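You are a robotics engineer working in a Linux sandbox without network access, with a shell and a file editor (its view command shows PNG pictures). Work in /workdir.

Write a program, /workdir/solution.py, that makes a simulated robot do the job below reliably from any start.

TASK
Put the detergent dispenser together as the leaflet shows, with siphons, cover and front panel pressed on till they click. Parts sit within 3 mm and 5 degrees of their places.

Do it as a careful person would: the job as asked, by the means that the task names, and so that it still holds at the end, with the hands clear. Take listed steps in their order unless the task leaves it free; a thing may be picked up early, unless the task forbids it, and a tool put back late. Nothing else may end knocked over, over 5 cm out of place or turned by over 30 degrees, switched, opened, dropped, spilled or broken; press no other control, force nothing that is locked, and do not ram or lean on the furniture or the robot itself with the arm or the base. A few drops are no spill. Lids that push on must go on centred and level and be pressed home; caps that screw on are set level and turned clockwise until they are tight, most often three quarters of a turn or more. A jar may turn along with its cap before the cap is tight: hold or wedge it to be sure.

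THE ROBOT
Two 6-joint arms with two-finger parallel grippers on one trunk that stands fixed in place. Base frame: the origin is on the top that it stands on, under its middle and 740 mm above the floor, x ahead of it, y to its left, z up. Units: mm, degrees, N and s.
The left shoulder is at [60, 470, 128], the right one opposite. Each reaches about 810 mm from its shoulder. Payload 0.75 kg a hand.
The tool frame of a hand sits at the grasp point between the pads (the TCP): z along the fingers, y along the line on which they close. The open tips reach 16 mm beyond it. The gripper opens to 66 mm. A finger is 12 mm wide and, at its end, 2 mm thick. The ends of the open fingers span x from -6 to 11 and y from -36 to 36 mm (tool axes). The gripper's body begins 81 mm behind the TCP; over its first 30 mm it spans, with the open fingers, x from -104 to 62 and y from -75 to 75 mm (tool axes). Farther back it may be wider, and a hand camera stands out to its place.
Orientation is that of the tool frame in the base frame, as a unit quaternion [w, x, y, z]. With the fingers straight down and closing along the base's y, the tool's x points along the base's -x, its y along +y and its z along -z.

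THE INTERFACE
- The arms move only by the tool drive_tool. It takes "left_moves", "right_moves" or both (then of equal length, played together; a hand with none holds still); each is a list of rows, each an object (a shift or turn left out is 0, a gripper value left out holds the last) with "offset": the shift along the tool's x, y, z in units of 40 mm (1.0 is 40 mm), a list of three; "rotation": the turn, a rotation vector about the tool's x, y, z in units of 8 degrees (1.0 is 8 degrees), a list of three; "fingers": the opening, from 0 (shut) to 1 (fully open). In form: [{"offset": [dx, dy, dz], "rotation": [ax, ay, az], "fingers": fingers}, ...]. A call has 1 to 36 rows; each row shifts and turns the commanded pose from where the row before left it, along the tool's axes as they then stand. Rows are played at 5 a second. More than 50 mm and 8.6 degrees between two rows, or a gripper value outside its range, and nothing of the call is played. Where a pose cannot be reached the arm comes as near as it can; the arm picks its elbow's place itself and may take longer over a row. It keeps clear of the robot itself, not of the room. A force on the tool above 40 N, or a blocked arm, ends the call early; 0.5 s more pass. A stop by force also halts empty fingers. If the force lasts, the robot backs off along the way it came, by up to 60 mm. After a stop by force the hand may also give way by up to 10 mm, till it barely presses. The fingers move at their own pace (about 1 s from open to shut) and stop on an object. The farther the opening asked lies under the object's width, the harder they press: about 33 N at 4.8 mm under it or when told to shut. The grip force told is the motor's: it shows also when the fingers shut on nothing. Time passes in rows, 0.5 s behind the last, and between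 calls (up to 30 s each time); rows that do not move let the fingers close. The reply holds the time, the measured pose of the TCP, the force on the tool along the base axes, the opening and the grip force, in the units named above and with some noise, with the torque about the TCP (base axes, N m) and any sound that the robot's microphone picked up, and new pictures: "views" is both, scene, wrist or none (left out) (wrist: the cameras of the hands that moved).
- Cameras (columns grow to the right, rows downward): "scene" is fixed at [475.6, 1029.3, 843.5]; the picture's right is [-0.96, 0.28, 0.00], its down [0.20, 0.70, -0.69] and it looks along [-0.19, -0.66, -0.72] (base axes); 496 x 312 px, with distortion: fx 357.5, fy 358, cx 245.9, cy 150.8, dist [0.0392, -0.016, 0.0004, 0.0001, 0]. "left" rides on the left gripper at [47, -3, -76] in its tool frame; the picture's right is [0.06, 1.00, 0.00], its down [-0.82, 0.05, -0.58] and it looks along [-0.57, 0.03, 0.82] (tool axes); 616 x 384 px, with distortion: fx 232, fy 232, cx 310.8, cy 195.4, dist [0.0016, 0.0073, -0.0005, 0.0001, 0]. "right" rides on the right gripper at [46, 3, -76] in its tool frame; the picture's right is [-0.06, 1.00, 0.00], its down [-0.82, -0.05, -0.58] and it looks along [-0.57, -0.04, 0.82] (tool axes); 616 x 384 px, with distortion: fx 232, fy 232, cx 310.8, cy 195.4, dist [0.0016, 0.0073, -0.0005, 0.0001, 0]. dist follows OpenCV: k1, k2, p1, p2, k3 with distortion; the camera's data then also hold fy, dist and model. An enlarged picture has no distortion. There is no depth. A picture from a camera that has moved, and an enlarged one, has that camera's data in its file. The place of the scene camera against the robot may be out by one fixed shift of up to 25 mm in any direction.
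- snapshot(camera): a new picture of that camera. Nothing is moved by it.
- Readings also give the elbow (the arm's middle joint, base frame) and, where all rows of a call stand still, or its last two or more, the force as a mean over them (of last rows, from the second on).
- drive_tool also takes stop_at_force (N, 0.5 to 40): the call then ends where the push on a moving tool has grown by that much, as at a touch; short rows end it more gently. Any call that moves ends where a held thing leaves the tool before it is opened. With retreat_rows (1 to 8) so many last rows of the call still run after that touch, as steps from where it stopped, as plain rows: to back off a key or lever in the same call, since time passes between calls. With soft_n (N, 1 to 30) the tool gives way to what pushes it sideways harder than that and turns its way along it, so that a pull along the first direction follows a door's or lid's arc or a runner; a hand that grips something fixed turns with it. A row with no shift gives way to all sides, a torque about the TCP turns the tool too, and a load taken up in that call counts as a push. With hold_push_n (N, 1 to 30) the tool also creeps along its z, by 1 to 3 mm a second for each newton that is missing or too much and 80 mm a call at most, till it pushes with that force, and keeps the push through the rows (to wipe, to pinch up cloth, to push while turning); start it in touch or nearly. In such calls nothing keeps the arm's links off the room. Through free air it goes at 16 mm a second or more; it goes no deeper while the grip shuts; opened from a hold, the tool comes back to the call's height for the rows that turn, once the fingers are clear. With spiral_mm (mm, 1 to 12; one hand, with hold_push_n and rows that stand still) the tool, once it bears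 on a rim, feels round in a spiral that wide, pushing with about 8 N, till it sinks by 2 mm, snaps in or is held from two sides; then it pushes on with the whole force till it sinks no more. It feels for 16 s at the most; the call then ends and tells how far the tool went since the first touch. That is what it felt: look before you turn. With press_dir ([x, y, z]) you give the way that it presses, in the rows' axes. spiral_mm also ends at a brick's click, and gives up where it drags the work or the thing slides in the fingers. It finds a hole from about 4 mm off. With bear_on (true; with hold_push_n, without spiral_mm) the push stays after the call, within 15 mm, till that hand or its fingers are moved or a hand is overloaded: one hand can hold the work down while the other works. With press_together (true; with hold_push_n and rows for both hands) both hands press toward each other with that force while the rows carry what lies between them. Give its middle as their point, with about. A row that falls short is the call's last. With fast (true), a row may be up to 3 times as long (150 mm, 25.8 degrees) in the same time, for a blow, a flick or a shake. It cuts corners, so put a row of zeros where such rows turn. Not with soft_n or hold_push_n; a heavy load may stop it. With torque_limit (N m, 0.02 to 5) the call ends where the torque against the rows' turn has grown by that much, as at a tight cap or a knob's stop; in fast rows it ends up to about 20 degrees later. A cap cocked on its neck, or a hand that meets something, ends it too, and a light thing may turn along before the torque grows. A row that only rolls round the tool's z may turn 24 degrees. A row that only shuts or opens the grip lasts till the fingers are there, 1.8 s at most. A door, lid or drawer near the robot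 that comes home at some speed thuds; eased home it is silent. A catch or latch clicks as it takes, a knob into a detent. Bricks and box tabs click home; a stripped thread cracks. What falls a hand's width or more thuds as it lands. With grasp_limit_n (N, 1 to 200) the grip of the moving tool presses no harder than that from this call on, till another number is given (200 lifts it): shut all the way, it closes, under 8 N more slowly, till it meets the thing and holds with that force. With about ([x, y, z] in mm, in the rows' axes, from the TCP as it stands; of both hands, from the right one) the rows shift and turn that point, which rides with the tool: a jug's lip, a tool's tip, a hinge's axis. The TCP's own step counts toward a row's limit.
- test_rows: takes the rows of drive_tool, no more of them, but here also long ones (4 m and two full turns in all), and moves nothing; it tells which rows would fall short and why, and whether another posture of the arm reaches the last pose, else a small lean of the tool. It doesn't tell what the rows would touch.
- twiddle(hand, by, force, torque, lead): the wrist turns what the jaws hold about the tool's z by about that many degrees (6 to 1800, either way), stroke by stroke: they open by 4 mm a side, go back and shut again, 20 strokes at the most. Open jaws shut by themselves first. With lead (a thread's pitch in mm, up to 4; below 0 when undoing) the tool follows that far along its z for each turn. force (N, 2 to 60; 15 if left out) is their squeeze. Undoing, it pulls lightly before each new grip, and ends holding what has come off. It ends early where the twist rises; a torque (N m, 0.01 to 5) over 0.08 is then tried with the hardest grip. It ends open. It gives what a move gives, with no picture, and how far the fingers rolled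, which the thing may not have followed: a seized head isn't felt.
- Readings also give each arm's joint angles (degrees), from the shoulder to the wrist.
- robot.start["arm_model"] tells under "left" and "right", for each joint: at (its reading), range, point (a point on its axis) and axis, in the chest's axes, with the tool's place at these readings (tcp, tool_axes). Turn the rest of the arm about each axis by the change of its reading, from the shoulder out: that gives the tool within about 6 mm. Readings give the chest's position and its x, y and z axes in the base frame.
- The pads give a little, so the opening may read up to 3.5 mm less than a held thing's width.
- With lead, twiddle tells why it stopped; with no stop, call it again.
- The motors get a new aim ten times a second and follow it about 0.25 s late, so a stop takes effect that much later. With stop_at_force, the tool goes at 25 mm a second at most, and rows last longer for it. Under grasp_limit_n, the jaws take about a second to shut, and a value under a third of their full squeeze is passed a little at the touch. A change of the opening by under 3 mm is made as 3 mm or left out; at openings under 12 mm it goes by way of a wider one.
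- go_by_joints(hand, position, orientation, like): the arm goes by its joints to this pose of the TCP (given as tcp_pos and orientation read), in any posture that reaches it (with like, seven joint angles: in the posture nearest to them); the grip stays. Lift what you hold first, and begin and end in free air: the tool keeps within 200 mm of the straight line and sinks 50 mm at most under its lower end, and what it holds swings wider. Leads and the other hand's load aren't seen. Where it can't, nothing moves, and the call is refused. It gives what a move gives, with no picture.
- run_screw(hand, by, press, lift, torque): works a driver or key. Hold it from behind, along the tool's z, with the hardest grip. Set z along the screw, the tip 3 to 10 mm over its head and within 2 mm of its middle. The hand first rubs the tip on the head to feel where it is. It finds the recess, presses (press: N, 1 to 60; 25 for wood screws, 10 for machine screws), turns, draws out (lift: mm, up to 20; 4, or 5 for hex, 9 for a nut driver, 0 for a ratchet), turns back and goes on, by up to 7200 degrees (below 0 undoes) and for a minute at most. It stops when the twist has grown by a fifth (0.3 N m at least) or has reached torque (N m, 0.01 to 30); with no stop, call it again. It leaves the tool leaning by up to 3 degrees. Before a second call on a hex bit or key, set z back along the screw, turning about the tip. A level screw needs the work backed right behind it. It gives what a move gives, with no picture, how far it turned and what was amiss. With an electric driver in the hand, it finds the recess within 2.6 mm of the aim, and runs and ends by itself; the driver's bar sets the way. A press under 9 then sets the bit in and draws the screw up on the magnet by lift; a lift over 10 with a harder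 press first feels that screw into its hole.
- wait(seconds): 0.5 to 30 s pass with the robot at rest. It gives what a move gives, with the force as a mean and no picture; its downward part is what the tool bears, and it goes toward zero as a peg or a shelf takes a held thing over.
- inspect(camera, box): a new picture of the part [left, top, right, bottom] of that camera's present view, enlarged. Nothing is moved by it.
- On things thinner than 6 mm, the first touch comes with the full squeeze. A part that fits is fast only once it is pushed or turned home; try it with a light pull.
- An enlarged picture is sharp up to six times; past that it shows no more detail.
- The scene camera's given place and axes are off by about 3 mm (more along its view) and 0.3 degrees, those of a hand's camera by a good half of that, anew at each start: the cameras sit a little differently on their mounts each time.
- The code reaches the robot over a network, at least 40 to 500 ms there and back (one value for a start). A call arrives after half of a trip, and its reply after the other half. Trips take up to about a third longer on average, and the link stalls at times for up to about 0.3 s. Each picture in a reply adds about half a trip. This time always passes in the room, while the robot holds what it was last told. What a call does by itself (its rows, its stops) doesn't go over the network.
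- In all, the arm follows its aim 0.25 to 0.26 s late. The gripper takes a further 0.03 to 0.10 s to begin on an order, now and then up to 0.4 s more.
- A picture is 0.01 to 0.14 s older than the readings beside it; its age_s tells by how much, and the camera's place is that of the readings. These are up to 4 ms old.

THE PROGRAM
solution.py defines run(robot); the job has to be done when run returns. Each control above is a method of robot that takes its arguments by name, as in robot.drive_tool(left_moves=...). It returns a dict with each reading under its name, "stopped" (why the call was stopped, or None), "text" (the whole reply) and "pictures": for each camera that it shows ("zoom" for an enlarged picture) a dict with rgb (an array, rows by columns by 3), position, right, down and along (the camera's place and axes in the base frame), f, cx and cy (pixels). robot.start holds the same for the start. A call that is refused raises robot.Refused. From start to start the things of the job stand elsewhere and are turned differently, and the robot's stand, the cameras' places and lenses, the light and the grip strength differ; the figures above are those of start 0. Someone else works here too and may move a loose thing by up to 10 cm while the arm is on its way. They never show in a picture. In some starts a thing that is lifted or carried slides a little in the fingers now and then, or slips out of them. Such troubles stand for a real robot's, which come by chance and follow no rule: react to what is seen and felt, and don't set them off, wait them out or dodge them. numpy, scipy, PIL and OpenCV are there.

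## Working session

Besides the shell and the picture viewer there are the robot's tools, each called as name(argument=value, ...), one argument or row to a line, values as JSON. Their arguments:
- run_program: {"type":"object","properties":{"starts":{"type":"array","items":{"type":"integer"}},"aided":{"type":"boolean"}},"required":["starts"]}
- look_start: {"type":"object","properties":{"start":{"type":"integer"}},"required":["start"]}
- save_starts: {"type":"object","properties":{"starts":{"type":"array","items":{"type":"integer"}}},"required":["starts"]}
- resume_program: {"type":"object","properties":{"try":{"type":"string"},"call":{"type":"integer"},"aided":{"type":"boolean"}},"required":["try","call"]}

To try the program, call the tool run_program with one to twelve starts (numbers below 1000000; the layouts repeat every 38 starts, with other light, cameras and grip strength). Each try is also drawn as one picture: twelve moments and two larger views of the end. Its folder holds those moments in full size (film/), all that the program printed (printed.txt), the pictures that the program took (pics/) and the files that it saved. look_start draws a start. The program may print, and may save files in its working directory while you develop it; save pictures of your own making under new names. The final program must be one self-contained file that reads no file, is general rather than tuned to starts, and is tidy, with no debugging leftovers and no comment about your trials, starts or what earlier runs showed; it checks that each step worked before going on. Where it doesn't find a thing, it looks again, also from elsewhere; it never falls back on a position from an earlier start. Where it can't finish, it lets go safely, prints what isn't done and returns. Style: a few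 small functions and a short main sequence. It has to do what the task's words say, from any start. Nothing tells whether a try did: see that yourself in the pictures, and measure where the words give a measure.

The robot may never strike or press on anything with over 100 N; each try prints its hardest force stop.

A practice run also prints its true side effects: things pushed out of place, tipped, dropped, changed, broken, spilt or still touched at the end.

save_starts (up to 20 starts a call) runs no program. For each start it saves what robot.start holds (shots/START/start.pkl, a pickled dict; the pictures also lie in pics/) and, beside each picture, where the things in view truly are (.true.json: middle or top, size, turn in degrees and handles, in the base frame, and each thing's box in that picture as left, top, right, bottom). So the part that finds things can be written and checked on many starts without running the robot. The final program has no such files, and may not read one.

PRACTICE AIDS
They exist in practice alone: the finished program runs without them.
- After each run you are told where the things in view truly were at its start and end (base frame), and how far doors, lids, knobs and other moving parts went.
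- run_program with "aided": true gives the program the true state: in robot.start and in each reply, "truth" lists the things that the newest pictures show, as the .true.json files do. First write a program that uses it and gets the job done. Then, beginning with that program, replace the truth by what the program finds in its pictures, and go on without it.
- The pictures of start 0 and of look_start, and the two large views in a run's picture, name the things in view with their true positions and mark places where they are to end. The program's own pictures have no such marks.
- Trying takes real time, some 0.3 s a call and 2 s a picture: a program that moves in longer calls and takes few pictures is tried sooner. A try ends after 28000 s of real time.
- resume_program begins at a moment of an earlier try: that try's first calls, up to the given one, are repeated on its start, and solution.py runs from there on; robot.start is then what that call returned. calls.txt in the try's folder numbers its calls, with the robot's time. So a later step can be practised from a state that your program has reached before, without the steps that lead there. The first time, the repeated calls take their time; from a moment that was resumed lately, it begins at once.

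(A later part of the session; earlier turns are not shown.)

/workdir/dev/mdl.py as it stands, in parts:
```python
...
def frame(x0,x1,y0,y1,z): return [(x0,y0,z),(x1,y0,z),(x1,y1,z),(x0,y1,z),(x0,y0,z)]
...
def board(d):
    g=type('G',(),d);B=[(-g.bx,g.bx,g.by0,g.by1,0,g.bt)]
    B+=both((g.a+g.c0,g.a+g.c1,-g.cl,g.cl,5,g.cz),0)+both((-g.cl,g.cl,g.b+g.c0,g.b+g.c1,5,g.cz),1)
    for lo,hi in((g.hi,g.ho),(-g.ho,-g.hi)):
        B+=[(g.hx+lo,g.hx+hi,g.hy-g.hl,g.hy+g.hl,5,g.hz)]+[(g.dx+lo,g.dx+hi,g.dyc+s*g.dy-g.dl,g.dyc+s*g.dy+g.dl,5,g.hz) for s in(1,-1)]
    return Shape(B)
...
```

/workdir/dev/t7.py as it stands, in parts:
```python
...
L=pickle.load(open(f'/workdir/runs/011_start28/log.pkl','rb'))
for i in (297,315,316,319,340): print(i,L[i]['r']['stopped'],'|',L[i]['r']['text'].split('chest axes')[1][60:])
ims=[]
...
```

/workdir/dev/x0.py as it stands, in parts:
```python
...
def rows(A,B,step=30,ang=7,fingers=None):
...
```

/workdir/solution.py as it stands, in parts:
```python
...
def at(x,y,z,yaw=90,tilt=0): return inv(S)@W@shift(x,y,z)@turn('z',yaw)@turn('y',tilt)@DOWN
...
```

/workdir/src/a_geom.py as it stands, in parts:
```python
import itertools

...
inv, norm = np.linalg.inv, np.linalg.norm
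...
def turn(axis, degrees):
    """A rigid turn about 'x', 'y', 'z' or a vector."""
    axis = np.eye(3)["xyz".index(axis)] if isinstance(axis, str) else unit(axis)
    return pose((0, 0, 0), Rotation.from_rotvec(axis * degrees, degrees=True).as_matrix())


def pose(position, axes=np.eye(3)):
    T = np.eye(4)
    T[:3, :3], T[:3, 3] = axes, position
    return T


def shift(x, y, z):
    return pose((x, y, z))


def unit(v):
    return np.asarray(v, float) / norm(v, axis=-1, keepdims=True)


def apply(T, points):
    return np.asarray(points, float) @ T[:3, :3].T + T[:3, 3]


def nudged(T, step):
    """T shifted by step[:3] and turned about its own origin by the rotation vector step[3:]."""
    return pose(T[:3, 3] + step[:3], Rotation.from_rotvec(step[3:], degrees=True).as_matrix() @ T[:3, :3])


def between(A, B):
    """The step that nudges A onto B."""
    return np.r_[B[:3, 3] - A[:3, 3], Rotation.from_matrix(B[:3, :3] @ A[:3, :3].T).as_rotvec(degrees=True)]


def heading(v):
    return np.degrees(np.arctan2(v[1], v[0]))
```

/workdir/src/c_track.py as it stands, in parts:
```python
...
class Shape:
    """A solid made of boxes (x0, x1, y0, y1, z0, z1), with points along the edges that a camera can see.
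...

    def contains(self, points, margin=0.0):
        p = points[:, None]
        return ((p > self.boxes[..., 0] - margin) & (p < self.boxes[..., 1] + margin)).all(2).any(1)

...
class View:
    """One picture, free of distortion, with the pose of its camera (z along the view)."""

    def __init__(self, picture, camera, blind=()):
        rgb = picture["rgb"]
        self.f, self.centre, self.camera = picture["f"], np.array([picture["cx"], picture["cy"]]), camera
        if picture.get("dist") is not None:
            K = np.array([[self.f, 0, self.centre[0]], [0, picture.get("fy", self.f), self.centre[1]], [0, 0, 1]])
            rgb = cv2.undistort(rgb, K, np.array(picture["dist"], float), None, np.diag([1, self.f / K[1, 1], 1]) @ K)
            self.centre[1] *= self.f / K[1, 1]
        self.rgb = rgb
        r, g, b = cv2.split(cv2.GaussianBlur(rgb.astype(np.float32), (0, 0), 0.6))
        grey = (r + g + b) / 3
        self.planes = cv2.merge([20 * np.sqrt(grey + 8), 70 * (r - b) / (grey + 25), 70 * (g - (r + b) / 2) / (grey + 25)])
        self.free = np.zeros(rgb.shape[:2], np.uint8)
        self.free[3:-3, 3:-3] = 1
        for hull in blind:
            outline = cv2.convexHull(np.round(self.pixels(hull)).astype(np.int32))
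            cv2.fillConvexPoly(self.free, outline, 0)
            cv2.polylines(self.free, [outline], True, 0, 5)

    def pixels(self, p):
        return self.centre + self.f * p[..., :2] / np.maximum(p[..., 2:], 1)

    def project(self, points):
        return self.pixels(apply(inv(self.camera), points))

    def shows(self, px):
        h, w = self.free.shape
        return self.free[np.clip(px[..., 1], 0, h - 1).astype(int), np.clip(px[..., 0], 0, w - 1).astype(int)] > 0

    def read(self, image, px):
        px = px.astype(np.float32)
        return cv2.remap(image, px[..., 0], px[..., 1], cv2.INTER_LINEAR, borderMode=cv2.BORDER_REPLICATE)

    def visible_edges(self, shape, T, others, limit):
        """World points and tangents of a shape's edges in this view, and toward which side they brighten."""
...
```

View /workdir/dev/m.png

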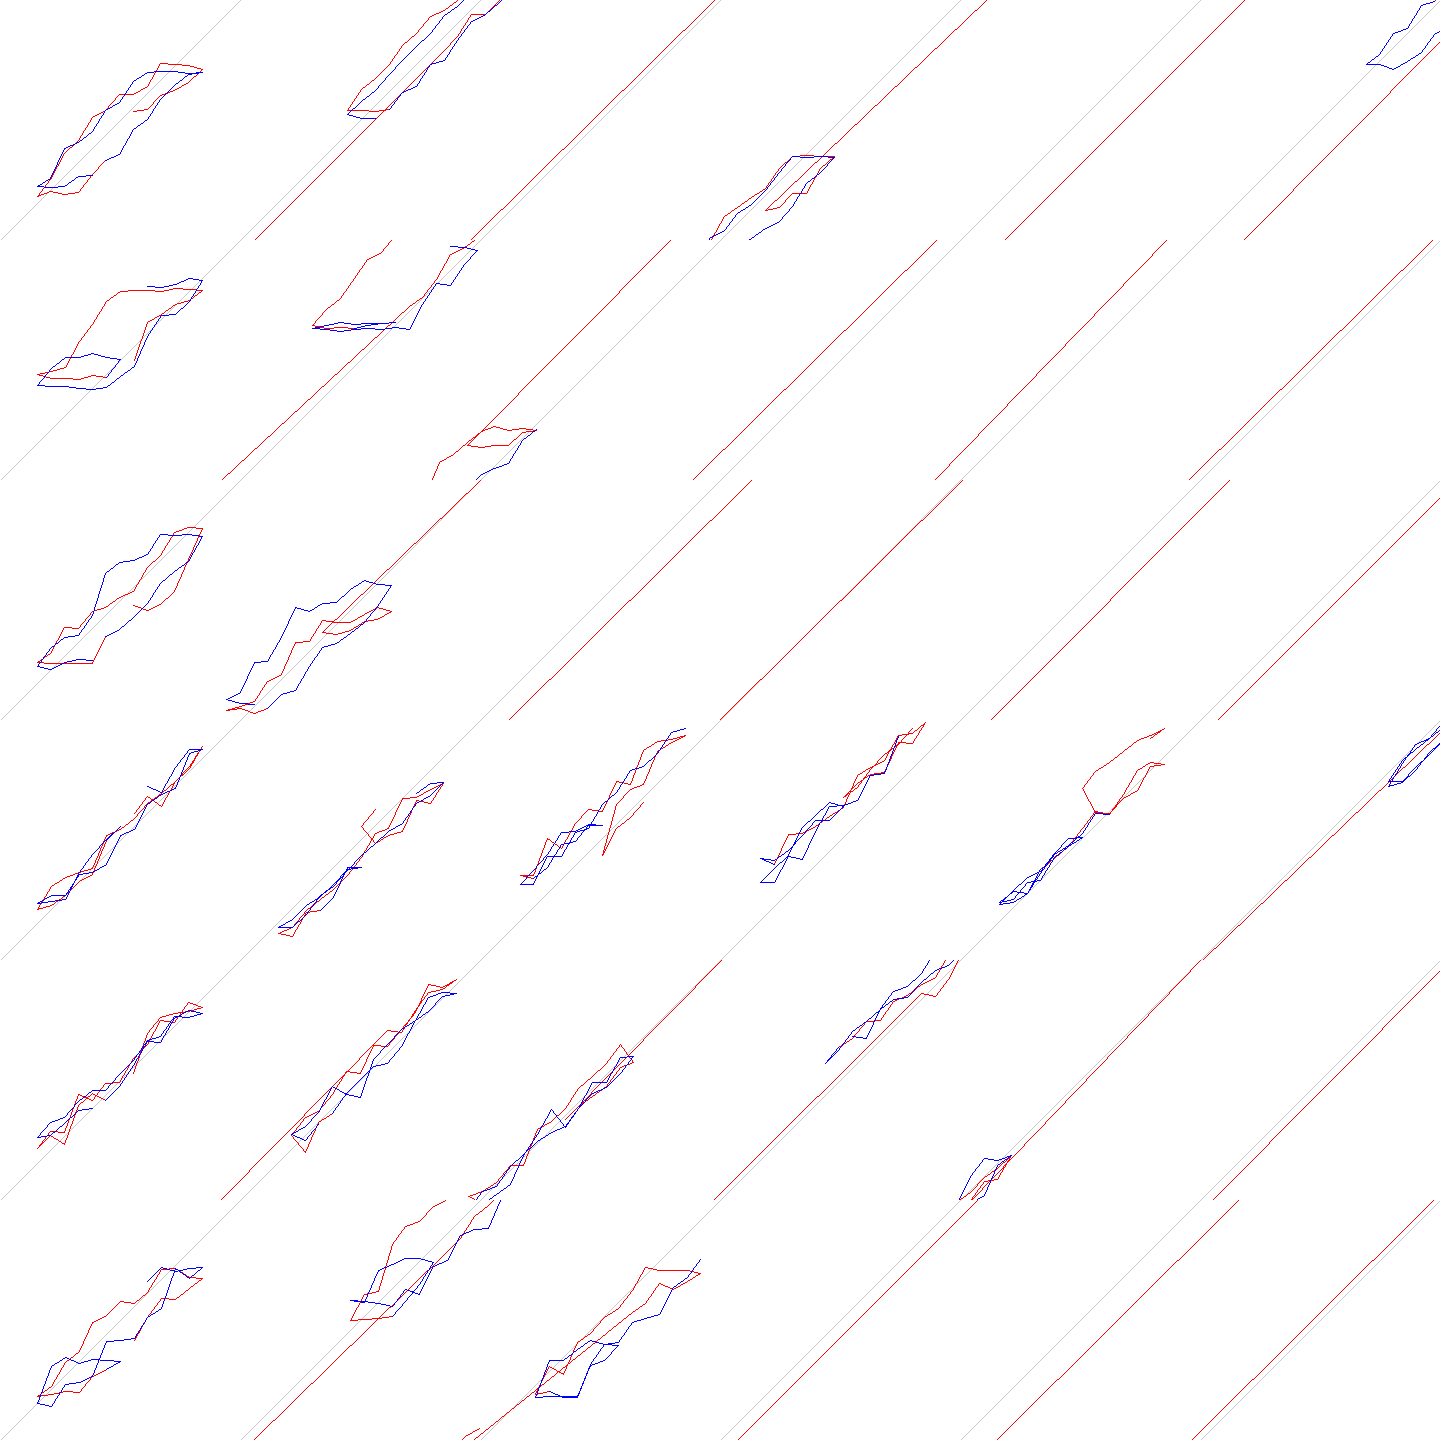

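```bash
cd /workdir; cat > src/b_arm.py <<'E'


# ---------------------------------------------------------------- the arms

UPPER_ARM, FOREARM, WRIST, BEND = 305.9, 300.0, 199.8, 11.31
SHOULDERS = {"left": np.array([60.0, 470, 128]), "right": np.array([60.0, -470, 128])}
LOWEST, HIGHEST = np.array([-172, -101, 16, -150, 8, -173]), np.array([172, 67, 174, 150, 124, 173])
PLAY = np.array([0.3, 0.45, 0.35, 0.1, 0.12, 0.28])  # half of each joint's friction band
FINEST = np.array([0.03, 0.03, 0.03, 0.08, 0.06, 0.12])  # joint errors that are not worth a move
DOWN = np.diag([-1.0, 1, -1, 1])
FULLY_OPEN = 66.0


class Trouble(Exception):
    """A step cannot be done as planned."""


def forward(q):
    """The tool's pose about the shoulder at these joint angles."""
    waist = turn("z", q[0])
    upper, fore = waist @ turn("y", q[1] + BEND), waist @ turn("y", q[1] + q[2])
    tool = fore @ turn("z", q[3]) @ turn("y", q[4]) @ turn("z", q[5])
    return pose(UPPER_ARM * upper[:3, 2] + FOREARM * fore[:3, 2] + WRIST * tool[:3, 2], tool[:3, :3])


def inverse(T):
    """Joint angles for one or many tool poses about the shoulder; nan where it is too far."""
    x, y, z = np.moveaxis(T[..., :3, 3] - WRIST * T[..., :3, 2], -1, 0)
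    far, waist, lean = np.sqrt(x * x + y * y + z * z), np.arctan2(y, x), np.arctan2(np.hypot(x, y), z)
    with np.errstate(invalid="ignore"):
        upper = lean - np.arccos((UPPER_ARM ** 2 + far ** 2 - FOREARM ** 2) / (2 * UPPER_ARM * far))
        fore = lean + np.arccos((FOREARM ** 2 + far ** 2 - UPPER_ARM ** 2) / (2 * FOREARM * far))
    c, s, cf, sf = (f(a)[..., None] for a in (waist, fore) for f in (np.cos, np.sin))
    ahead, side, up = c * T[..., 0, :3] + s * T[..., 1, :3], c * T[..., 1, :3] - s * T[..., 0, :3], T[..., 2, :3]
    across, along = cf * ahead - sf * up, sf * ahead + cf * up
    wrist = (np.arctan2(side[..., 2], across[..., 2]), np.arccos(np.clip(along[..., 2], -1, 1)),
             np.arctan2(along[..., 1], -along[..., 0]))
    return np.degrees(np.stack([waist, upper, fore - upper, *wrist], -1)) + [0, -BEND, BEND, 0, 0, 0]


def camera_pose(picture):
    u, _, v = np.linalg.svd(np.c_[picture["right"], picture["down"], picture["along"]])
    return pose(picture["position"], u @ v)


class Arm:
    """One arm. It learns from pictures where its shoulder stands (base) and how far its joints misread (zero)."""

    def __init__(self, robot, hand):
        self.robot, self.hand, self.lens = robot, hand, robot.start["pictures"][hand]
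        self.base, self.zero, self.slack, self.clicks = pose(SHOULDERS[hand]), np.zeros(6), np.zeros(6), 0
        self.doubt = np.diag(np.array([12, 12, 2, 0.2, 0.2, 2, 0.5, 1, 1, 3, 3, 3]) ** 2)
        self.note(robot.start)
        self.mount = inv(self.tool) @ camera_pose(self.lens)

    @property
    def tool(self):
        return self.base @ forward(self.q + self.zero)

    def joints(self, tools):
        return inverse(inv(self.base) @ tools) - self.zero

    def freedom(self, tools):
        """Degrees between these poses and the nearest joint limit; negative where they are out of reach."""
        q = self.joints(tools)
        return np.nan_to_num(np.minimum(q - LOWEST, HIGHEST - q).min(-1), nan=-99)

    def note(self, reply):
        w, x, y, z = reply[self.hand + "_orientation"]
        self.q = inverse(pose(reply[self.hand + "_tcp_pos"] - SHOULDERS[self.hand], Rotation.from_quat([x, y, z, w]).as_matrix()))
        self.width = reply[self.hand + "_gripper_width"]
        self.force = self.base[:3, :3] @ reply.get(self.hand + "_mean force", reply[self.hand + "_ft_force"])
        self.clicks += "click" in reply["text"]

    def send(self, rows, **options):
        """Plays rows; false if they were stopped."""
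        for k in range(0, len(rows), 36):
            reply = self.robot.drive_tool(**{self.hand + "_moves": rows[k:k + 36]}, **options)
            self.note(reply)
            if reply["stopped"]:
                self.slack = np.zeros(6)
                return False
        return True

    def grip(self, opening):
        self.send([{"fingers": float(np.clip(opening / FULLY_OPEN, 0, 1))}] + [{}] * 3)

    def follow(self, path, turn_round=True):
        """Goes through these joint angles, taking up the friction band of each joint that turns round."""
        start, here, aims, slack = self.q, self.q, [forward(self.q + self.slack)], self.slack
        for q in path:
            if not np.all((q > LOWEST - 3) & (q < HIGHEST + 1.5)):
                raise Trouble("a pose is out of reach")
            q = np.where(np.abs(q - here) > FINEST, q, here)
            slack = np.where((q != here) & turn_round, PLAY * np.sign(q - here), slack)
            n = int(np.abs(q - here) @ [1, 1, 1, 0.8, 0.8, 0.6] / 3.8) + 1
            aims += [forward(here + (q - here) * k / n + slack) for k in range(1, n + 1)]
            here = q
        steps = [between(np.eye(4), inv(a) @ b) for a, b in zip(aims, aims[1:])]
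        done = self.send([{"offset": list(s[:3] / 40), "rotation": list(s[3:] / 8)} for s in steps] + [{}] * 3)
        if done:
            self.slack = np.clip(slack + here - self.q, -PLAY, PLAY)
        self.doubt[6:, 6:] += np.eye(6) * 0.3 ** 2 * min(1, norm(self.q - start) / 40)
        return done

    def settle(self, target, within=0.35):
        """Corrects the pose in free air until it is as near to the target as asked."""
        for _ in range(10):
            miss = between(self.tool, target)
            if max(norm(miss[:3]), 1.4 * norm(miss[3:])) < within or not self.follow([self.joints(target)]):
                break

    def glide(self, target, force=6.0, steer=True, step=2.5):
        """Goes straight to the target in short steps, until a click or until something resists with that force.

        Without steer it lets itself be led sideways. Returns the distance left."""
        start, clicks, strain = self.tool, self.clicks, 0.0
        way = between(start, target)
        length, direction = norm(way[:3]), unit(way[:3] + 1e-9)
        gone, free = 0.0, -self.force @ direction
        for _ in range(int(length / step) + 25):
            if gone > length - 0.3 or self.clicks > clicks:
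                break
            ask = min(step if strain < 1.5 else 1.5, length - gone + 0.2)
            on_line = nudged(start, way * min(1, (gone + ask) / length))
            moved = self.follow([self.joints(on_line if steer and strain < 1.5 else shift(*direction * ask) @ self.tool)])
            made = (self.tool - start)[:3, 3] @ direction - gone
            gone, push = gone + made, -self.force @ direction
            strain = max(0.0, strain + ask - made - 0.4 * (made > 0.6 * ask)) * moved
            free = push if strain < 1 and made > 0.6 * ask else free
            if not moved or push > 36 or (push - free > force and strain > 2):
                break
        if strain > 1.5:
            self.follow([self.joints(shift(*direction * (1 - strain)) @ self.tool)], turn_round=False)
        return length - gone

    def camera(self, change=np.zeros(12)):
        return nudged(self.base, change[:6]) @ forward(self.q + self.zero + change[6:]) @ self.mount

    def sway(self):
        """How the camera moves with each of the twelve learnt numbers."""
        return np.array([between(self.camera(), self.camera(e)) for e in 0.01 * np.eye(12)]).T * 100

    def learn(self, camera, covariance):
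        """Takes in that the camera was found at this pose."""
        for _ in range(3):
            H = self.sway()
            expected = H @ self.doubt @ H.T
            gain = self.doubt @ H.T @ inv(expected)
            change = gain @ between(self.camera(), camera)
            self.base, self.zero = nudged(self.base, change[:6]), self.zero + change[6:]
        self.doubt = self.doubt - gain @ (expected - covariance) @ gain.T + np.diag([0.2, 0.2, 0, 0, 0, 0] + [0.03] * 6) ** 2

    def picture(self, points=None, margin=10):
        """A picture of the whole view, or enlarged round these points."""
        size = np.array(self.lens["rgb"].shape[1::-1], float)
        low, high = np.zeros(2), size
        if points is not None:
            p = apply(inv(self.camera()), points)
            px = self.lens["f"] * p[:, :2] / np.maximum(p[:, 2:], 10) + [self.lens["cx"], self.lens["cy"]]
            low, high = np.clip(px.min(0) - margin, 0, size), np.clip(px.max(0) + margin, 0, size)
        span = size * np.clip(((high - low) / size).max(), 0.17, 1)
        corner = np.clip((low + high - span) / 2, 0, size - span)
        box = [int(v) for v in np.r_[corner, corner + span]]
        picture = self.robot.inspect(camera=self.hand, box=box)["pictures"]["zoom"]
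        self.q = inverse(shift(*-SHOULDERS[self.hand]) @ camera_pose(picture) @ inv(self.mount))
        return picture
E
python3 - <<'E'
import re
s=open('/workdir/src/a_geom.py').read()
s=s.replace('''    axis = np.eye(3)["xyz".index(axis)] if isinstance(axis, str) else unit(axis)
    return pose((0, 0, 0), Rotation.from_rotvec(axis * degrees, degrees=True).as_matrix())''','''    axis = np.eye(3)["xyz".index(axis)] if isinstance(axis, str) else unit(axis)
    return pose((0, 0, 0), cv2.Rodrigues(axis * np.radians(degrees))[0])''')
open('/workdir/src/a_geom.py','w').write(s)
E
cat > src/d_parts.py <<'E'


# ---------------------------------------------------------------- the things of the job
# The work frame has its origin on the table under the tray's middle; x points to the inserts, y to the back wall.

DECK, FLOOR, RIM = 11.4, 15.4, 63.3  # heights of the board's top and of the tray's floor and rim
X, Y, Z = np.eye(3)


def mirrored(boxes, axis):
    """The boxes together with their mirror images."""
    boxes = np.array(boxes, float).reshape(-1, 3, 2)
    images = boxes.copy()
    images[:, axis] = -boxes[:, axis, ::-1]
    return list(np.vstack([boxes, images]).reshape(-1, 6))


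def moved(boxes, x, y):
    return [np.add(box, (x, x, y, y, 0, 0)) for box in boxes]


def rectangle(x0, x1, y0, y1, z):
    return [(x0, y0, z), (x1, y0, z), (x1, y1, z), (x0, y1, z), (x0, y0, z)]


def circle(radius, z):
    return [(radius * np.cos(a), radius * np.sin(a), z) for a in np.linspace(0, 2 * np.pi, 13)]


TRAY = Shape(
    mirrored([(82.4, 85.2, -100, 100, DECK, RIM), (84, 89.5, -89.3, 100, 49, 51.5)], 0)
    + mirrored([(-85.2, 85.2, 97.3, 100, DECK, RIM)], 1) + [(-85.2, 85.2, -100, 100, DECK, FLOOR)]
    + moved(mirrored(mirrored([(2, 5, 91.3, 99, 14, 51)], 0), 1), 8, 0) + mirrored([(-84, -76.5, 2, 5, 14, 51)], 1)
    + mirrored([(28.2, 64, 15.3, 18.2, 14, 25.3), (28.2, 64, 71.8, 74.7, 14, 25.3)], 1)
    + mirrored(moved(mirrored([(5.5, 10, -112.5, -99, 23.5, 45.3)], 0) + [(-10, 10, -112.5, -109.9, 23.5, 45.3)], 55, 0), 0),
    marks=[rectangle(18.1, 73.9, y - 7.9, y + 7.9, FLOOR + 0.2) for y in (-45, 45)], pale=True)
BOARD = Shape(
    [(-350, 350, -174.5, 124.5, 0, 11)] + mirrored([(85.3, 94, -30, 30, 5, 18)], 0) + mirrored([(-30, 30, 100.2, 109, 5, 18)], 1)
    + moved(mirrored([(2, 9, -25, 25, 5, 23)], 0), -155.5, -5)
    + moved(mirrored(mirrored([(2, 9, 58.2, 82.2, 5, 23)], 0), 1), -225.5, -5))
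DIVIDER = Shape([(-96.7, 96.7, -1.55, 1.55, 0, 48)] + mirrored([(2, 5.1, -7.5, 7.5, 3, 36)], 0), pale=True)
BAFFLE = Shape([(-43.7, 43.7, -1.5, 1.5, 0, 38), (-13.9, 13.9, -1.5, 1.5, 30, 54)], pale=True)
INSERT = Shape(
    mirrored([(32.2, 34.9, -25.9, 25.9, 0, 40)], 0) + mirrored([(-34.9, 34.9, 23.2, 25.9, 0, 40)], 1) + [(-34.9, 34.9, -25.9, 25.9, 0, 2.5)],
    marks=[circle(2.8, 30)], pale=True, trim=4, rounding=lambda p, t: 0 if norm(p[:2]) < 10 else 4 if p[2] < 1 or t[2] else 1.1)
SIPHON = Shape([], hidden=[(-7, 7, -7, 7, 0, 35)], tube=(8, 0, 35))
COVER = Shape(
    mirrored([(23.9, 39.2, -100.1, 100.1, 5, 7.4)], 0) + mirrored([(-39.2, 39.2, 66, 100.1, 5, 7.4)], 1)
    + [(-39.2, 39.2, -44.2, 44.2, 5, 7.4), (-19.8, 19.8, -5.8, 5.8, 6, 25)], hidden=[(-20, 20, -40, 40, 0, 6)], pale=True)
PANEL = Shape(
    [(-95.1, 95.1, -15.6, 0, 0, 72)] + mirrored([(47.1, 63, -1, 12.8, 34.1, 44), (50, 60.1, 4.6, 10.7, 19, 35)], 0),
    pale=True, rounding=lambda p, t: 1.2 * (p[1] < 0.1))

FINGER = np.array([(16, 6, 0, 2), (-31, 21, 3, 24), (-50, 30, 5, 26), (-72, 21, 5, 26)], float)  # z, half width, inside, outside
HAND = Shape([(-28, 28, -75, 75, -100, -73), (28, 64, -12, 8, -89, -68), (-106, -58, -29, 29, -142, -96), (-38, 30, -35, 35, -230, -86)])


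def pinches(point, closing, approach, width, room, tilts=(0,), gap=7.0, cost=0.0):
    """Grips on a point, tilted about the closing line, whose tips go at most room beyond it: (pose, width, opening, cost)."""
    grips = []
    for tilt, side in itertools.product(tilts, (1, -1)):
        z, y, a = turn(closing, tilt)[:3, :3] @ approach, side * closing, np.radians(tilt)
        tip = point + z * (room - 6 * abs(np.sin(a))) / np.cos(a)
        grips.append((pose(tip - 16 * z, np.c_[np.cross(y, z), y, z]), width, min(FULLY_OPEN, width + 2 * gap), cost))
    return grips


class Part:
    """A loose part. Its own frame is upright as it goes in.

    lead_in lists the offsets from its goal that it passes before it is led by the tray; rests are the turns in
    which it may be put down on the way; push is the point of its top that is pressed till it clicks."""

    def __init__(self, name, shape, colour, goal, lead_in, grips, turns=(0, 180), rests=(), drop=0, push=None, holder=None):
        self.name, self.shape, self.colour, self.goal, self.lead_in = name, shape, colour, goal, lead_in
        self.turns, self.rests, self.drop, self.push, self.holder = [turn("z", a) for a in turns], rests, drop, push, holder
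        self.grips, self.widths, self.openings, self.costs = map(np.array, zip(*[(S @ T, *more) for S in self.turns for T, *more in grips]))
        self.pose, self.done = None, False

    def resting(self, T):
        """T raised or lowered so that the part stands on the board."""
        return shift(0, 0, DECK - apply(T, self.shape.corners)[:, 2].min()) @ T

    def miss(self, T):
        """The step from the goal to this pose."""
        return min((between(self.goal @ S, T) for S in self.turns), key=lambda step: norm(step[3:]))


def leaflet():
    """The parts in the order in which they go in."""
    flips = (0, 20, -20, 37, -37, 45, -45, 53, -53)
    upright, lying = np.eye(4), turn("x", 90)
    parts = [
        Part("long divider", DIVIDER, "pale", shift(8, 0, FLOOR) @ turn("z", 90), [(0, 0, 52), (0, 0, 32)],
             pinches((18, 0, 41), Y, -Z, 3, 10) + pinches((0, 4.5, 26), X, -Y, 10, 2.3, flips, cost=2),
             rests=[lying], drop=20, holder=shift(-225.5, -5, DECK) @ turn("z", 90)),
        Part("liquid baffle", BAFFLE, "teal", shift(-38, 0, FLOOR), [(0, 0, 52), (0, 0, 32)],
             pinches((0, 0, 47), Y, -Z, 3, 10), holder=shift(-155.5, -5, DECK) @ turn("z", 90))]
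    places = (("bleach", "yellow", 45), ("softener", "blue", -45))
    parts += [Part(name + " insert", INSERT, colour, shift(46, y, FLOOR), [(0, 0, 52), (0, 0, 7)],
                   pinches((0, 0, 33), Y, -Z, 52, 9) + pinches((0, 24.6, 33), Y, -Z, 2.5, 9, gap=6, cost=2), rests=[upright])
              for name, colour, y in places]
    parts += [Part(name + " siphon", SIPHON, colour, shift(46, y, FLOOR + 4), [(0, 0, 32), (0, 0, 20)],
                   pinches((0, 0, 29), Y, -Z, 16, 7, gap=6) + pinches((0, 0, 25), X, -Y, 16, 6, flips, gap=6, cost=1),
                   turns=range(0, 360, 30), rests=[upright, lying], push=(0, 0, 35))
              for name, colour, y in places]
    return parts + [
        Part("cover", COVER, "pale", shift(46, 0, RIM - 5), [(0, 0, 10), (0, 0, 3)],
             pinches((0, 0, 18), Y, -Z, 12, 7), rests=[upright], push=(0, 0, 25)),
        Part("front panel", PANEL, "pale", shift(0, -113, DECK), [(0, -3, 40), (0, -3, 24), (0, -0.5, 19), (0, -0.3, 12)],
             pinches((0, -7.8, 63), Y, -Z, 15.6, 10, gap=5)
             + [g for x in (55, -55) for g in pinches((x, 6.4, 39), X, -Y, 16, 5.4, flips, cost=2)],
             turns=(0,), rests=[upright, lying], push=(0, -7.8, 72))]
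E
python3 - <<'E'
s=open('/workdir/src/c_track.py').read()
s=s.replace('''    def contains(self, points''','''    @functools.cache
    def cloud(self, spacing):
        """Points all over the faces of the boxes."""
        faces = []
        for box, axis in itertools.product(self.boxes, range(3)):
            ticks = [box[k] if k == axis else np.linspace(*box[k], int(np.ptp(box[k]) / spacing) + 2) for k in range(3)]
            faces.append(np.stack(np.meshgrid(*ticks), -1).reshape(-1, 3))
        return np.unique(np.vstack(faces), axis=0)

    def contains(self, points''')
a=s.index('        rgb = picture["rgb"]\n');b=s.index('        r, g, b = cv2.split')
s=s[:a]+'''        self.rgb = rgb = picture["rgb"]
        self.f, self.centre, self.camera = picture["f"], np.array([picture["cx"], picture["cy"]]), camera
'''+s[b:]
s=s.replace('"""One picture, free of distortion, with the pose of its camera (z along the view)."""','"""One picture without distortion and its camera\'s pose (z along the view); blind lists bodies that block it."""')
s=s.replace('cv2.convexHull(np.round(self.pixels(hull))','cv2.convexHull(np.round(self.project(hull))')
s=s.replace('''    def pixels(self, p):
        return self.centre + self.f * p[..., :2] / np.maximum(p[..., 2:], 1)

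    def project(self, points):
        return self.pixels(apply(inv(self.camera), points))
''','''    def project(self, points):
        p = apply(inv(self.camera), points)
        return self.centre + self.f * p[..., :2] / np.maximum(p[..., 2:], 1)

    def at_height(self, px, z):
        """Where the rays through these pixels meet a level plane."""
        px = np.atleast_2d(px)
        rays = np.c_[(px - self.centre) / self.f, np.ones(len(px))] @ self.camera[:3, :3].T
        return self.camera[:3, 3] + rays * (z - self.camera[2, 3]) / np.minimum(rays[:, 2:], -0.05)
''')
open('/workdir/src/c_track.py','w').write(s)
s=open('/workdir/src/a_geom.py').read()
s=s.replace('import itertools','import functools\nimport itertools')
open('/workdir/src/a_geom.py','w').write(s)
E
cat > src/e_plan.py <<'E'


# ---------------------------------------------------------------- planning

CELL, ORIGIN, CELLS = 1.5, np.array([-640.0, -620.0]), (760, 900)
HOVER = 50.0  # how far back from a grip the hand stops to look


@functools.cache
def finger_points(opening):
    """Points round both fingers, denser toward the tips."""
    points = []
    for z in (16, 12, 8, 3, -3, -10, -18, -26, -34, -42, -50):
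        half, inside, outside = (np.interp(-z, -FINGER[:, 0], FINGER[:, k]) for k in (1, 2, 3))
        for x, y in itertools.product(np.linspace(-half, half, int(half / 2.6) + 2), (inside, outside)):
            points += [(x, y + opening / 2, z), (x, -y - opening / 2, z)]
    return np.array(points)


class Terrain:
    """A map of the heights of everything that stands about."""

    def __init__(self, things, arm):
        x, y = np.meshgrid(*(ORIGIN[k] + CELL * np.arange(CELLS[1 - k]) for k in (0, 1)))
        heights = np.clip((y - 135) * 1.4, 0, 290) * (np.abs(x) < 290)  # the leaflet leans away behind the board
        trunk = apply(arm.base, -SHOULDERS["left"])
        for (a, b, _), radius, top in ((trunk, 45, 900), (trunk, 95, 40), (arm.base[:3, 3], 75, 260), (arm.base[:3, 3], 160, 40)):
            heights = np.maximum(heights, top * (np.hypot(x - a, y - b) < radius))
        for shape, T in things:
            points = apply(T, shape.cloud(1.4))
            np.maximum.at(heights, self.cells(points), points[:, 2])
        self.near, self.wide = (cv2.dilate(heights, cv2.getStructuringElement(cv2.MORPH_ELLIPSE, (n, n))) for n in (3, 15))

    @staticmethod
    def cells(points):
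        return tuple(np.clip(np.rint((points[..., k] - ORIGIN[k]) / CELL), 0, CELLS[1 - k] - 1).astype(int) for k in (1, 0))

    def gap(self, poses, points, wide=True):
        """For each pose, the least height of these points over the map."""
        gaps = [np.zeros(0)]
        for k in range(0, len(poses), 500):
            p = points @ poses[k:k + 500, :3, :3].transpose(0, 2, 1) + poses[k:k + 500, None, :3, 3]
            gaps.append((p[..., 2] - (self.wide if wide else self.near)[self.cells(p)]).min(1))
        return np.concatenate(gaps)

    def grip_costs(self, arm, part, places):
        """How awkward each grip is with the part at each of these places; inf where it can't be done."""
        tools = np.asarray(places)[:, None] @ part.grips
        back = tools @ shift(0, 0, -HOVER)
        freedom = np.min([arm.freedom(T) for T in (tools, back, shift(0, 0, 75) @ tools)], axis=0)
        costs = np.where((freedom > 2) & (tools[..., 2, 2] < -0.45), 8 / np.maximum(freedom, 2), np.inf)
        costs += 2 * (1 + tools[..., 2, 2]) + 3 * np.abs(tools[..., 2, 1]) + norm(tools[..., :2, 3] - arm.base[:2, 3], axis=-1) / 400
        body = np.min([self.gap(T[np.isfinite(costs)], HAND.cloud(16)) for T in (tools, back)], axis=0)
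        costs[np.isfinite(costs)] += np.where(body > 4, 8 / np.maximum(body, 4), np.inf)
        for opening in np.unique(part.openings):
            chosen = np.isfinite(costs) & (part.openings == opening)
            points = np.vstack([finger_points(opening), finger_points(opening - 8)[:40]])
            tips = np.min([self.gap(tools[chosen] @ shift(0, 0, -d), points, wide=False) for d in (0, 12, 28)], axis=0)
            costs[chosen] += np.where(tips > 0.3, 0.5 * (self.gap(tools[chosen], points) < 0.3), np.inf)
        return costs + part.costs / 2

    def spots(self, part):
        """Free places on the board where the part can be put down."""
        turns = [part.resting(turn("z", a) @ rest @ shift(*-part.shape.corners.mean(0))) for rest in part.rests for a in range(0, 360, 30)]
        places = np.array([shift(x, y, 0) @ T for x in range(-300, 301, 50) for y in (-140, -95, -50, 0, 50) for T in turns]).reshape(-1, 4, 4)
        corners = part.shape.corners @ places[:, :3, :3].transpose(0, 2, 1) + places[:, None, :3, 3]
        places = places[(np.abs(corners[..., :2] - (0, -25)) < (342, 142)).all((1, 2))]
        return places[self.gap(places, part.shape.cloud(10)) > -0.2]

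    def plan(self, arm, part, grip=None):
        """The next move: which grip to take, where to put the part, and whether that is its goal.

        A part that can't go straight in is first turned or stood up at free spots."""
        raises = np.repeat([0, part.drop], len(part.turns))
        places = np.array([shift(0, 0, h) @ part.goal @ S for h, S in zip(raises, part.turns * 2)])
        costs = self.grip_costs(arm, part, places) + (raises[:, None] > 0)
        now = self.grip_costs(arm, part, [part.pose])[0] if grip is None else np.where(np.arange(len(part.grips)) == grip, 0, np.inf)
        if (now + costs).min() > 12:
            spots = self.spots(part)
            there, to_go = self.grip_costs(arm, part, spots), costs.min(0)
            for _ in range(3):
                via = there + (there + to_go).min(1, keepdims=True, initial=np.inf) + 3
                to_go = np.minimum(to_go, via.min(0, initial=np.inf))
            places, costs = np.vstack([places, spots]), np.vstack([costs, via])
        place, grip = np.unravel_index(np.argmin(now + costs), costs.shape)
        if not np.isfinite(now[grip] + costs[place, grip]):
            raise Trouble(f"the {part.name} lies where it can't be gripped")
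        return grip, places[place], place < len(raises)

    def route(self, arm, target, load):
        """Joint angles that lead to the target: straight up, across and straight down, as low as is clear."""
        points = np.vstack([HAND.cloud(16), finger_points(round(arm.width))[::3], load])
        ends, best = np.array([arm.tool, target]), None
        for lifts in sorted(itertools.product((0, 25, 50, 80, 120, 170), repeat=2), key=sum):
            up, down = (np.array([shift(0, 0, h) @ T for h in np.linspace(0, lift, lift // 15 + 1)]) for T, lift in zip(ends, lifts))
            if min(arm.freedom(up[1:]).min(initial=1), arm.freedom(down).min()) >= 0:
                a, b = arm.joints(up[-1]), arm.joints(down[-1])
                across = np.linspace(a, b, int(np.abs(a - b).max() / 2.5) + 2)
                gap = self.gap(np.array([arm.base @ forward(q + arm.zero) for q in across]), points).min()
                if best is None or gap > best[0]:
                    best = gap, [*arm.joints(up[1:]), *arm.joints(down[::-1])]
                if gap > 22:
                    break
        if best is None or best[0] < 3:
            raise Trouble("there is no clear way for the hand")
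        return best[1]

    def viewpoints(self, arm, point, distance):
        """Tool poses from which the camera sees the point past the fingers, the most convenient first."""
        aim = turn("z", 90) @ DOWN @ turn("y", 13) @ shift(*-arm.mount[:3, 3])
        leans = [(0, 0)] + [(lean, way) for lean in (12, 24, 36) for way in range(0, 360, 45)]
        tools = np.array([shift(*point) @ turn("z", way) @ turn("x", lean) @ turn("z", spin - way) @ shift(0, 0, distance) @ aim
                          for lean, way in leans for spin in range(0, 360, 45)])
        tools = tools[(arm.freedom(tools) > 6) & (self.gap(tools, np.vstack([HAND.cloud(16), finger_points(FULLY_OPEN)])) > 35)]
        steepness = unit((tools @ arm.mount)[:, :3, 3] - point)[:, 2]
        return tools[np.argsort(np.degrees(np.arccos(steepness.clip(0, 1))) + 0.1 * np.abs(arm.joints(tools) - arm.q).sum(1))]
E
```

```text
(no output)
```

```bash
cd /workdir; cat > src/f_see.py <<'E'


# ---------------------------------------------------------------- seeing

def finger_hulls(arm):
    """The corners of the convex pieces of an arm's fingers, a little generous."""
    return [apply(arm.tool, [(x * (half + 2), side * (arm.width / 2 + y), z + 1) for z, half, inside, outside in FINGER[k:k + 2]
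                             for x in (1, -1) for y in (inside - 0.7, outside + 1.5)]) for k in range(3) for side in (1, -1)]


def colour_mask(view, colour):
    hue, saturation, value = cv2.split(cv2.cvtColor(cv2.GaussianBlur(view.rgb, (0, 0), 0.8), cv2.COLOR_RGB2HSV))
    if colour == "pale":
        px = view.project([(x, y, DECK) for x in range(-340, 341, 10) for y in range(-170, 121, 10) if abs(x) > 110 or y < -125])
        px = px[view.shows(px)]
        board = np.percentile(view.read(value, px[None]), 35) if len(px) > 20 else 90
        mask = (saturation < 75) & (value > 1.3 * board + 8)
    else:
        low, high, least = {"yellow": (19, 34, 165), "teal": (70, 96, 80), "blue": (98, 122, 95)}[colour]
        mask = (hue >= low) & (hue <= high) & (saturation > least) & (value > 25)
    return mask.astype(np.uint8) * view.free


def outline_in(view, points):
    return cv2.convexHull(view.project(points).astype(np.float32))


def centroid(polygon):
    m = cv2.moments(polygon)
    return np.array([m["m10"], m["m01"]]) / m["m00"] if m["m00"] > 0 else polygon[0, 0]


def blobs(mask, least=25):
    """The convex outlines of a mask's patches."""
    contours = cv2.findContours(mask, cv2.RETR_EXTERNAL, cv2.CHAIN_APPROX_SIMPLE)[0]
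    return [cv2.convexHull(c).astype(np.float32) for c in contours if cv2.contourArea(c) > least]


def tray_guesses(view):
    """Where the tray would be if a blue and a yellow patch were its labels, the likeliest first."""
    def labels(colour):
        flat = [view.at_height(blob[:, 0], FLOOR)[:, :2].astype(np.float32) for blob in blobs(colour_mask(view, colour))]
        sizes = [norm(np.log((np.sort(cv2.minAreaRect(p)[1]) + 1) / (16, 56))) for p in flat]
        return [(size, centroid(p[:, None])) for size, p in zip(sizes, flat) if size < 0.8]
    pairs = [(s + t + 3 * abs(np.log(norm(b - a) / 90 + 1e-3)), a, b) for s, a in labels("blue") for t, b in labels("yellow")]
    return [shift(*(a + b) / 2, 0) @ turn("z", heading(b - a) - 90) @ shift(-46, 0, 0)
            for odd, a, b in sorted(pairs, key=lambda pair: pair[0])[:3] if odd < 2]


def part_guesses(view, part, known):
    """Poses in which the part would cover a patch of its colour, the likeliest first."""
    mask = colour_mask(view, part.colour)
    for shape, T in known:
        cv2.fillConvexPoly(mask, outline_in(view, apply(T, shape.corners)).astype(np.int32), 0)
    found = []
    for blob in blobs(cv2.morphologyEx(mask, cv2.MORPH_OPEN, np.ones((3, 3), np.uint8))):
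        flat = view.at_height(blob[:, 0], DECK + 15)[:, :2]
        if np.abs(flat.mean(0) - (0, -25)).__gt__((470, 240)).any():
            continue
        slant = cv2.minAreaRect(flat.astype(np.float32))[2]
        for lie, yaw in itertools.product(part.lies, range(0, 360, 90 if part.colour == "pale" else 15)):
            T = part.resting(turn("z", slant + yaw) @ lie)
            corners = apply(T, part.shape.corners[:8] if part.colour == "pale" else part.shape.corners)
            for points in (corners, corners[np.argsort(-corners[:, 2])[:4]])[:1 + (part.colour == "pale")]:
                step = view.at_height(centroid(blob), points[:, 2].mean())[0] - points.mean(0)
                hull = outline_in(view, points + step)
                shared = cv2.intersectConvexConvex(hull, blob)[0]
                found.append((shared / (cv2.contourArea(hull) + cv2.contourArea(blob) - shared), shift(*step) @ T))
    chosen = []
    for overlap, T in sorted(found, key=lambda item: -item[0]):
        if overlap > 0.3 and len(chosen) < 6 and not any(part.alike(T, other) for other in chosen):
            chosen.append(T)
    return chosen


def fit_part(views, part, guess, spread, others):
    """Fits a part about its own middle; spread is given in the axes of the work frame or as a 6 x 6 factor."""
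    middle = shift(*part.middle)
    fit = Fit(views, [(part.shape, inv(middle))], guess @ middle, spread, others)
    fit.pose = fit.pose @ inv(middle)
    fit.score = fit.match - 1.2 / np.sqrt(fit.seen + 1)
    return fit


def turned_spread(T, spread):
    """A spread given along the axes of T, as a factor in the work frame."""
    return np.kron(np.eye(2), T[:3, :3]) @ np.diag(spread)


class Sight:
    """What is known of the scene, and the ways of looking at it."""

    def __init__(self, robot):
        self.arm, self.observer, self.parts = Arm(robot, "left"), Arm(robot, "right"), leaflet()
        self.carried, self.hold = None, np.eye(4)

    def things(self, but=None, fixed=False):
        return [(TRAY, np.eye(4)), (BOARD, np.eye(4))] + [
            (p.shape, p.pose) for p in self.parts if p is not but and p.pose is not None and p is not self.carried and (p.done or not fixed)]

    def terrain(self, but=None):
        return Terrain(self.things(but), self.arm)

    def travel(self, target):
        load = np.zeros((0, 3)) if self.carried is None else apply(self.hold, self.carried.shape.cloud(10))
        if not self.arm.follow(self.terrain().route(self.arm, target, load)):
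            raise Trouble("the arm was stopped on its way")

    def view(self, arm, points=None, margin=10):
        picture = arm.picture(points, margin)
        blind = finger_hulls(arm)
        if arm is self.observer and norm(self.arm.tool[:2, 3]) < 250:
            blind += finger_hulls(self.arm) + list(apply(self.arm.tool, HAND.corners).reshape(-1, 8, 3))
        return View(picture, arm.camera(), blind)

    def locate(self, arm, views, starts=40):
        """Corrects the arm's own place and its views by the tray and board, if they show; returns whether they did."""
        camera, H = arm.camera(), arm.sway()
        others = [(p.shape, self.arm.tool @ self.hold if p is self.carried else p.pose) for p in self.parts if p.pose is not None and not p.done]
        fit = Fit(views, [(shape, inv(camera) @ T) for shape, T in self.things(fixed=True)], camera,
                  np.linalg.cholesky(H @ arm.doubt @ H.T), others, starts)
        if fit.seen < 100 or fit.match < 0.38:
            return False
        arm.learn(camera @ inv(fit.pose) @ camera, fit.covariance)
        for view in views:
            view.camera = arm.camera()
        return True

    def find_tray(self):
        """Looks over the table until the tray is found; from then on the arms work in the tray's frame."""
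        arm, observer = self.arm, self.observer
        for bearing, height in ((-45, 400), (-10, 400), (-80, 400), (-45, 330), (25, 400), (-28, 330), (-62, 330)):
            camera = shift(*SHOULDERS["left"][:2], height) @ turn("z", bearing) @ shift(245, 0, 0) @ turn("y", -10) @ DOWN
            arm.follow([arm.joints(camera @ shift(*-arm.mount[:3, 3]))])
            view, base = self.view(arm), arm.base
            for tray in tray_guesses(view):
                arm.base = inv(tray) @ base
                view.camera = arm.camera()
                if self.locate(arm, [view], starts=150):
                    observer.base = arm.base @ inv(base) @ observer.base
                    return
            arm.base = base
        raise Trouble("the tray was not found")

    def post_observer(self):
        """Sets the right hand's camera where it sees the tray from the side."""
        arm = self.observer
        for x, y, z in ((500, 120, 330), (470, 105, 300), (520, 170, 360), (480, 200, 300)):
            tool = shift(x, y, z) @ turn("z", heading((-x, -y))) @ turn("y", -42) @ DOWN @ shift(*-arm.mount[:3, 3])
            if arm.freedom(tool) > 0:
                arm.follow([arm.joints(shift(0, 0, max(0, 330 - arm.tool[2, 3])) @ arm.tool), arm.joints(tool)])
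                if self.locate(arm, [self.view(arm, TRAY.corners, 70)], starts=200):
                    return
        raise Trouble("the right hand's camera does not find the tray")

    def search(self, parts, point, tries=1):
        """Looks for these parts round a point, from up to so many places."""
        viewpoints = self.terrain().viewpoints(self.arm, point, 400)
        for tool in viewpoints[::7][:tries]:
            self.travel(tool)
            views = [self.view(self.arm), self.view(self.arm, np.add(point, 150 * np.r_[np.eye(3)[:2], -np.eye(3)[:2]]))]
            self.locate(self.arm, views[:1])
            views[1].camera = views[0].camera
            parts = [part for part in parts if not self.detect(part, views)]
            if not parts:
                break

    def detect(self, part, views):
        others = self.things(but=part)
        guesses = [T for T in (part.pose, part.holder) if T is not None]
        guesses += part_guesses(views[0], part, others[2:] + others[:part.colour == "pale"])
        fits = [fit_part(views[-1:] if views[-1].shows(views[-1].project(T[:3, 3])) else views[:1], part, T,
                         turned_spread(T, part.spread) if False else np.array([7, 7, 3, 5, 5, 4.0]), others) for T in guesses]
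        best = max(fits, key=lambda fit: fit.score, default=None)
        if best is None or best.score < 0.33:
            return False
        part.pose = best.pose
        return True
E
python3 - <<'E'
s=open('/workdir/src/d_parts.py').read()
s=s.replace('''turns=(0, 180), rests=(), drop=0, push=None, holder=None):''','''turns=(0, 180), rests=(), lies=(), drop=0, push=None, holder=None):''')
s=s.replace('''        self.pose, self.done = None, False
''','''        self.lies, self.middle = [*rests, *lies], shape.boxes.min(0)[:, 0] / 2 + shape.boxes.max(0)[:, 1] / 2
        self.pose, self.done = None, False
''')
s=s.replace('''    def miss(self, T):''','''    def alike(self, A, B):
        near = norm(apply(A, self.middle) - apply(B, self.middle)) < 8
        return near and any(norm(between(A @ S, B)[3:]) < 20 for S in self.turns)

    def miss(self, T):''')
s=s.replace('rests=[lying], drop=20,','rests=[lying], lies=[turn("x", 60)], drop=20,')
s=s.replace('turns=(0,), rests=[upright, lying],','turns=(0,), rests=[upright, lying], lies=[turn("x", -90)],')
s=s.replace('pinches((0, 0, 47), Y, -Z, 3, 10), holder','pinches((0, 0, 47), Y, -Z, 3, 10), lies=[lying], holder')
open('/workdir/src/d_parts.py','w').write(s)
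E
cat > dev/build.py <<'E'
import sys,glob
s=''.join(open(f).read() for f in sorted(glob.glob('/workdir/src/[a-z]_*.py')))
if len(sys.argv)>1: s+=f"\n\nexec(open('/workdir/dev/hooks.py').read())\n"+(f"exec(open('/workdir/dev/{sys.argv[1]}.py').read())\n" if sys.argv[1]!='dev' else '')
open('/workdir/solution.py','w').write(s);compile(s,'s','exec');print(len(s.splitlines()),'lines')
E
cat > dev/hooks.py <<'E'
import pickle,time,sys,traceback,copy
np.set_printoptions(precision=2,suppress=True,linewidth=200)
LOG=open('log.txt','w');REC=[];T0=time.time();CALLS=[0];TRUTH={}
def say(*a): print('%4d %3.0fs'%(CALLS[0],time.time()-T0),*a,file=LOG,flush=True)
def ptxt(T): return '%s %s'%(T[:3,3].round(1),Rotation.from_matrix(T[:3,:3]).as_euler('ZYX',degrees=True).round(1))
def wrap(cls,name,after=None,before=None):
    f=getattr(cls,name) if not isinstance(cls,dict) else cls[name]
    def g(*a,**k):
        if before: before(*a,**k)
        r=f(*a,**k)
        if after: after(r,*a,**k)
        return r
    if isinstance(cls,dict): cls[name]=g
    else: setattr(cls,name,g)
class Spy:
    def __init__(s,rb): s.rb=rb;s.start=rb.start;s.Refused=rb.Refused
    def __getattr__(s,n):
        def g(**k):
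            r=getattr(s.rb,n)(**k);CALLS[0]+=1
            if r.get('stopped'): say('STOPPED',r['stopped'][:150])
            tail=r['text'].split('chest axes')[-1].split('\n')[1:] if n!='inspect' else []
            tail=[t for t in tail if not t.startswith(('stops so far','stopped','truth'))]
            if tail: say('TEXT',' | '.join(tail)[:250])
            for t in r.get('truth') or []: TRUTH[t['name']]=t
            return r
        return g
def shot(views,placed,tag):
    ims=[]
    for v in views:
        im=v.rgb[...,::-1].copy();im[v.free==0]=(im[v.free==0]*0.75+np.array([50,0,25])).astype(np.uint8)
        for i,(s,T) in enumerate(placed):
            p,t,b=v.visible_edges(s,T,placed[:i]+placed[i+1:],450)
            for x,y in np.rint(v.project(p)).astype(int):
                if 0<=y<384 and 0<=x<616: im[y,x]=(0,0,255) if i==0 else (255,0,255)
        cv2.putText(im,'%d %s'%(CALLS[0],tag),(3,14),0,.45,(0,255,0),1);ims.append(im)
    for k,im in enumerate(ims): cv2.imwrite('v%04d_%s_%d.jpg'%(CALLS[0],tag.split()[0],k),im,[1,92])
_loc=Sight.locate
def locate(self,arm,views,starts=40):
    c=arm.camera();q=arm.q.copy();ok=_loc(self,arm,views,starts);f=LASTFIT[0]
    say('locate',arm.hand,ok,'m%.2f n%d'%(f.match,f.seen),'step',between(c,arm.camera()),'zero',arm.zero.round(1))
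    if ok: REC.append(('cam',arm.hand,q,arm.camera(),f.covariance,arm.mount))
    if not ok or starts>40: shot(views,self.things(fixed=True),'locate %.2f'%f.match)
    return ok
Sight.locate=locate
LASTFIT=[None]
wrap(Fit,'__init__',lambda r,s,*a,**k:LASTFIT.__setitem__(0,s))
def after_fit(f,views,part,guess,spread,others,*a,**k):
    if sys._getframe(2).f_code.co_name in('detect','<listcomp>','<genexpr>'): return
    say(' fit',part.name,'m%.2f n%d'%(f.match,f.seen),ptxt(f.pose),'step',between(guess,f.pose).round(1),'sd',f.doubt)
    shot(views,[(part.shape,f.pose)]+list(others),'fit %s %.2f'%(part.name,f.match))
wrap(globals(),'fit_part',after_fit)
def after_detect(ok,self,part,views):
    say('detect',part.name,ok,ptxt(part.pose) if ok else '')
wrap(Sight,'detect',after_detect)
wrap(Sight,'view',lambda v,s,arm,*a,**k:(setattr(v,'call',CALLS[0]),setattr(v,'hand',arm.hand),setattr(v,'width',arm.width),setattr(v,'mount',arm.mount),VIEWS.append(v)))
VIEWS=[]
wrap(Arm,'settle',lambda r,s,T,*a,**k:say('  settled',between(s.tool,T)))
wrap(Arm,'glide',lambda r,s,T,*a,**k:say('  glided left %.1f'%r,between(s.tool,T),'F',s.force.round(0),'w%.1f'%s.width))
wrap(Arm,'grip',lambda r,s,o:say('  grip',o,'->',s.width))
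def after_follow(r,s,path,**k): REC.append(('move',CALLS[0],s.hand,np.array(path[-1]),s.q.copy(),s.force.copy(),s.tool,s.width))
wrap(Arm,'follow',after_follow)
wrap(Terrain,'plan',lambda r,s,arm,part,*a,**k:say('PLAN',part.name,'grip',r[0],ptxt(part.pose@part.grips[r[0]]),'to',ptxt(r[1]),r[2],'q',arm.joints(part.pose@part.grips[r[0]]).round(0),arm.joints(r[1]@part.grips[r[0]]).round(0)))
wrap(Trouble,'__init__',lambda r,s,*a:say('TROUBLE',*a))
def guarded(f):
    def g(robot):
        try: f(Spy(robot))
        except Exception: say(traceback.format_exc());print(traceback.format_exc()[-600:])
        finally:
            pickle.dump((REC,[dict(jpg=cv2.imencode('.png',v.rgb)[1],f=v.f,cx=v.centre[0],cy=v.centre[1],camera=v.camera,free=np.packbits(v.free),call=v.call,hand=v.hand,width=v.width,mount=v.mount) for v in VIEWS]),open('rec.pkl','wb'));say('end')
    return g
if 'run' in globals(): run=guarded(run)
E
cat > dev/e1.py <<'E'
def run(robot):
    s=Sight(robot);s.find_tray();s.post_observer()
    order=sorted(s.parts,key=lambda p:-np.prod(np.sort(np.ptp(p.shape.corners,axis=0))[1:]))
    for point in((210,-20,DECK),(-240,-15,DECK)):
        s.search([p for p in order if p.pose is None],point)
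        shot(VIEWS[-2:],s.things()[::-1],'survey')
    for p in s.parts:
        if p.pose is not None:
            try: s.terrain(p).plan(s.arm,p)
            except Trouble: pass
    T=shift(8,0,175)@turn('z',90)@DOWN
    s.travel(T);s.arm.settle(T);s.locate(s.arm,[s.view(s.arm)])
    rng=np.random.default_rng(0)
    for k in range(4):
        T2=shift(*rng.normal(size=3)*2)@T;s.arm.settle(T2)
    s.arm.glide(shift(0,0,-45)@T2);s.locate(s.arm,[s.view(s.arm)])
run=guarded(run)
E
python3 dev/build.py e1
```

```text
838 lines
```

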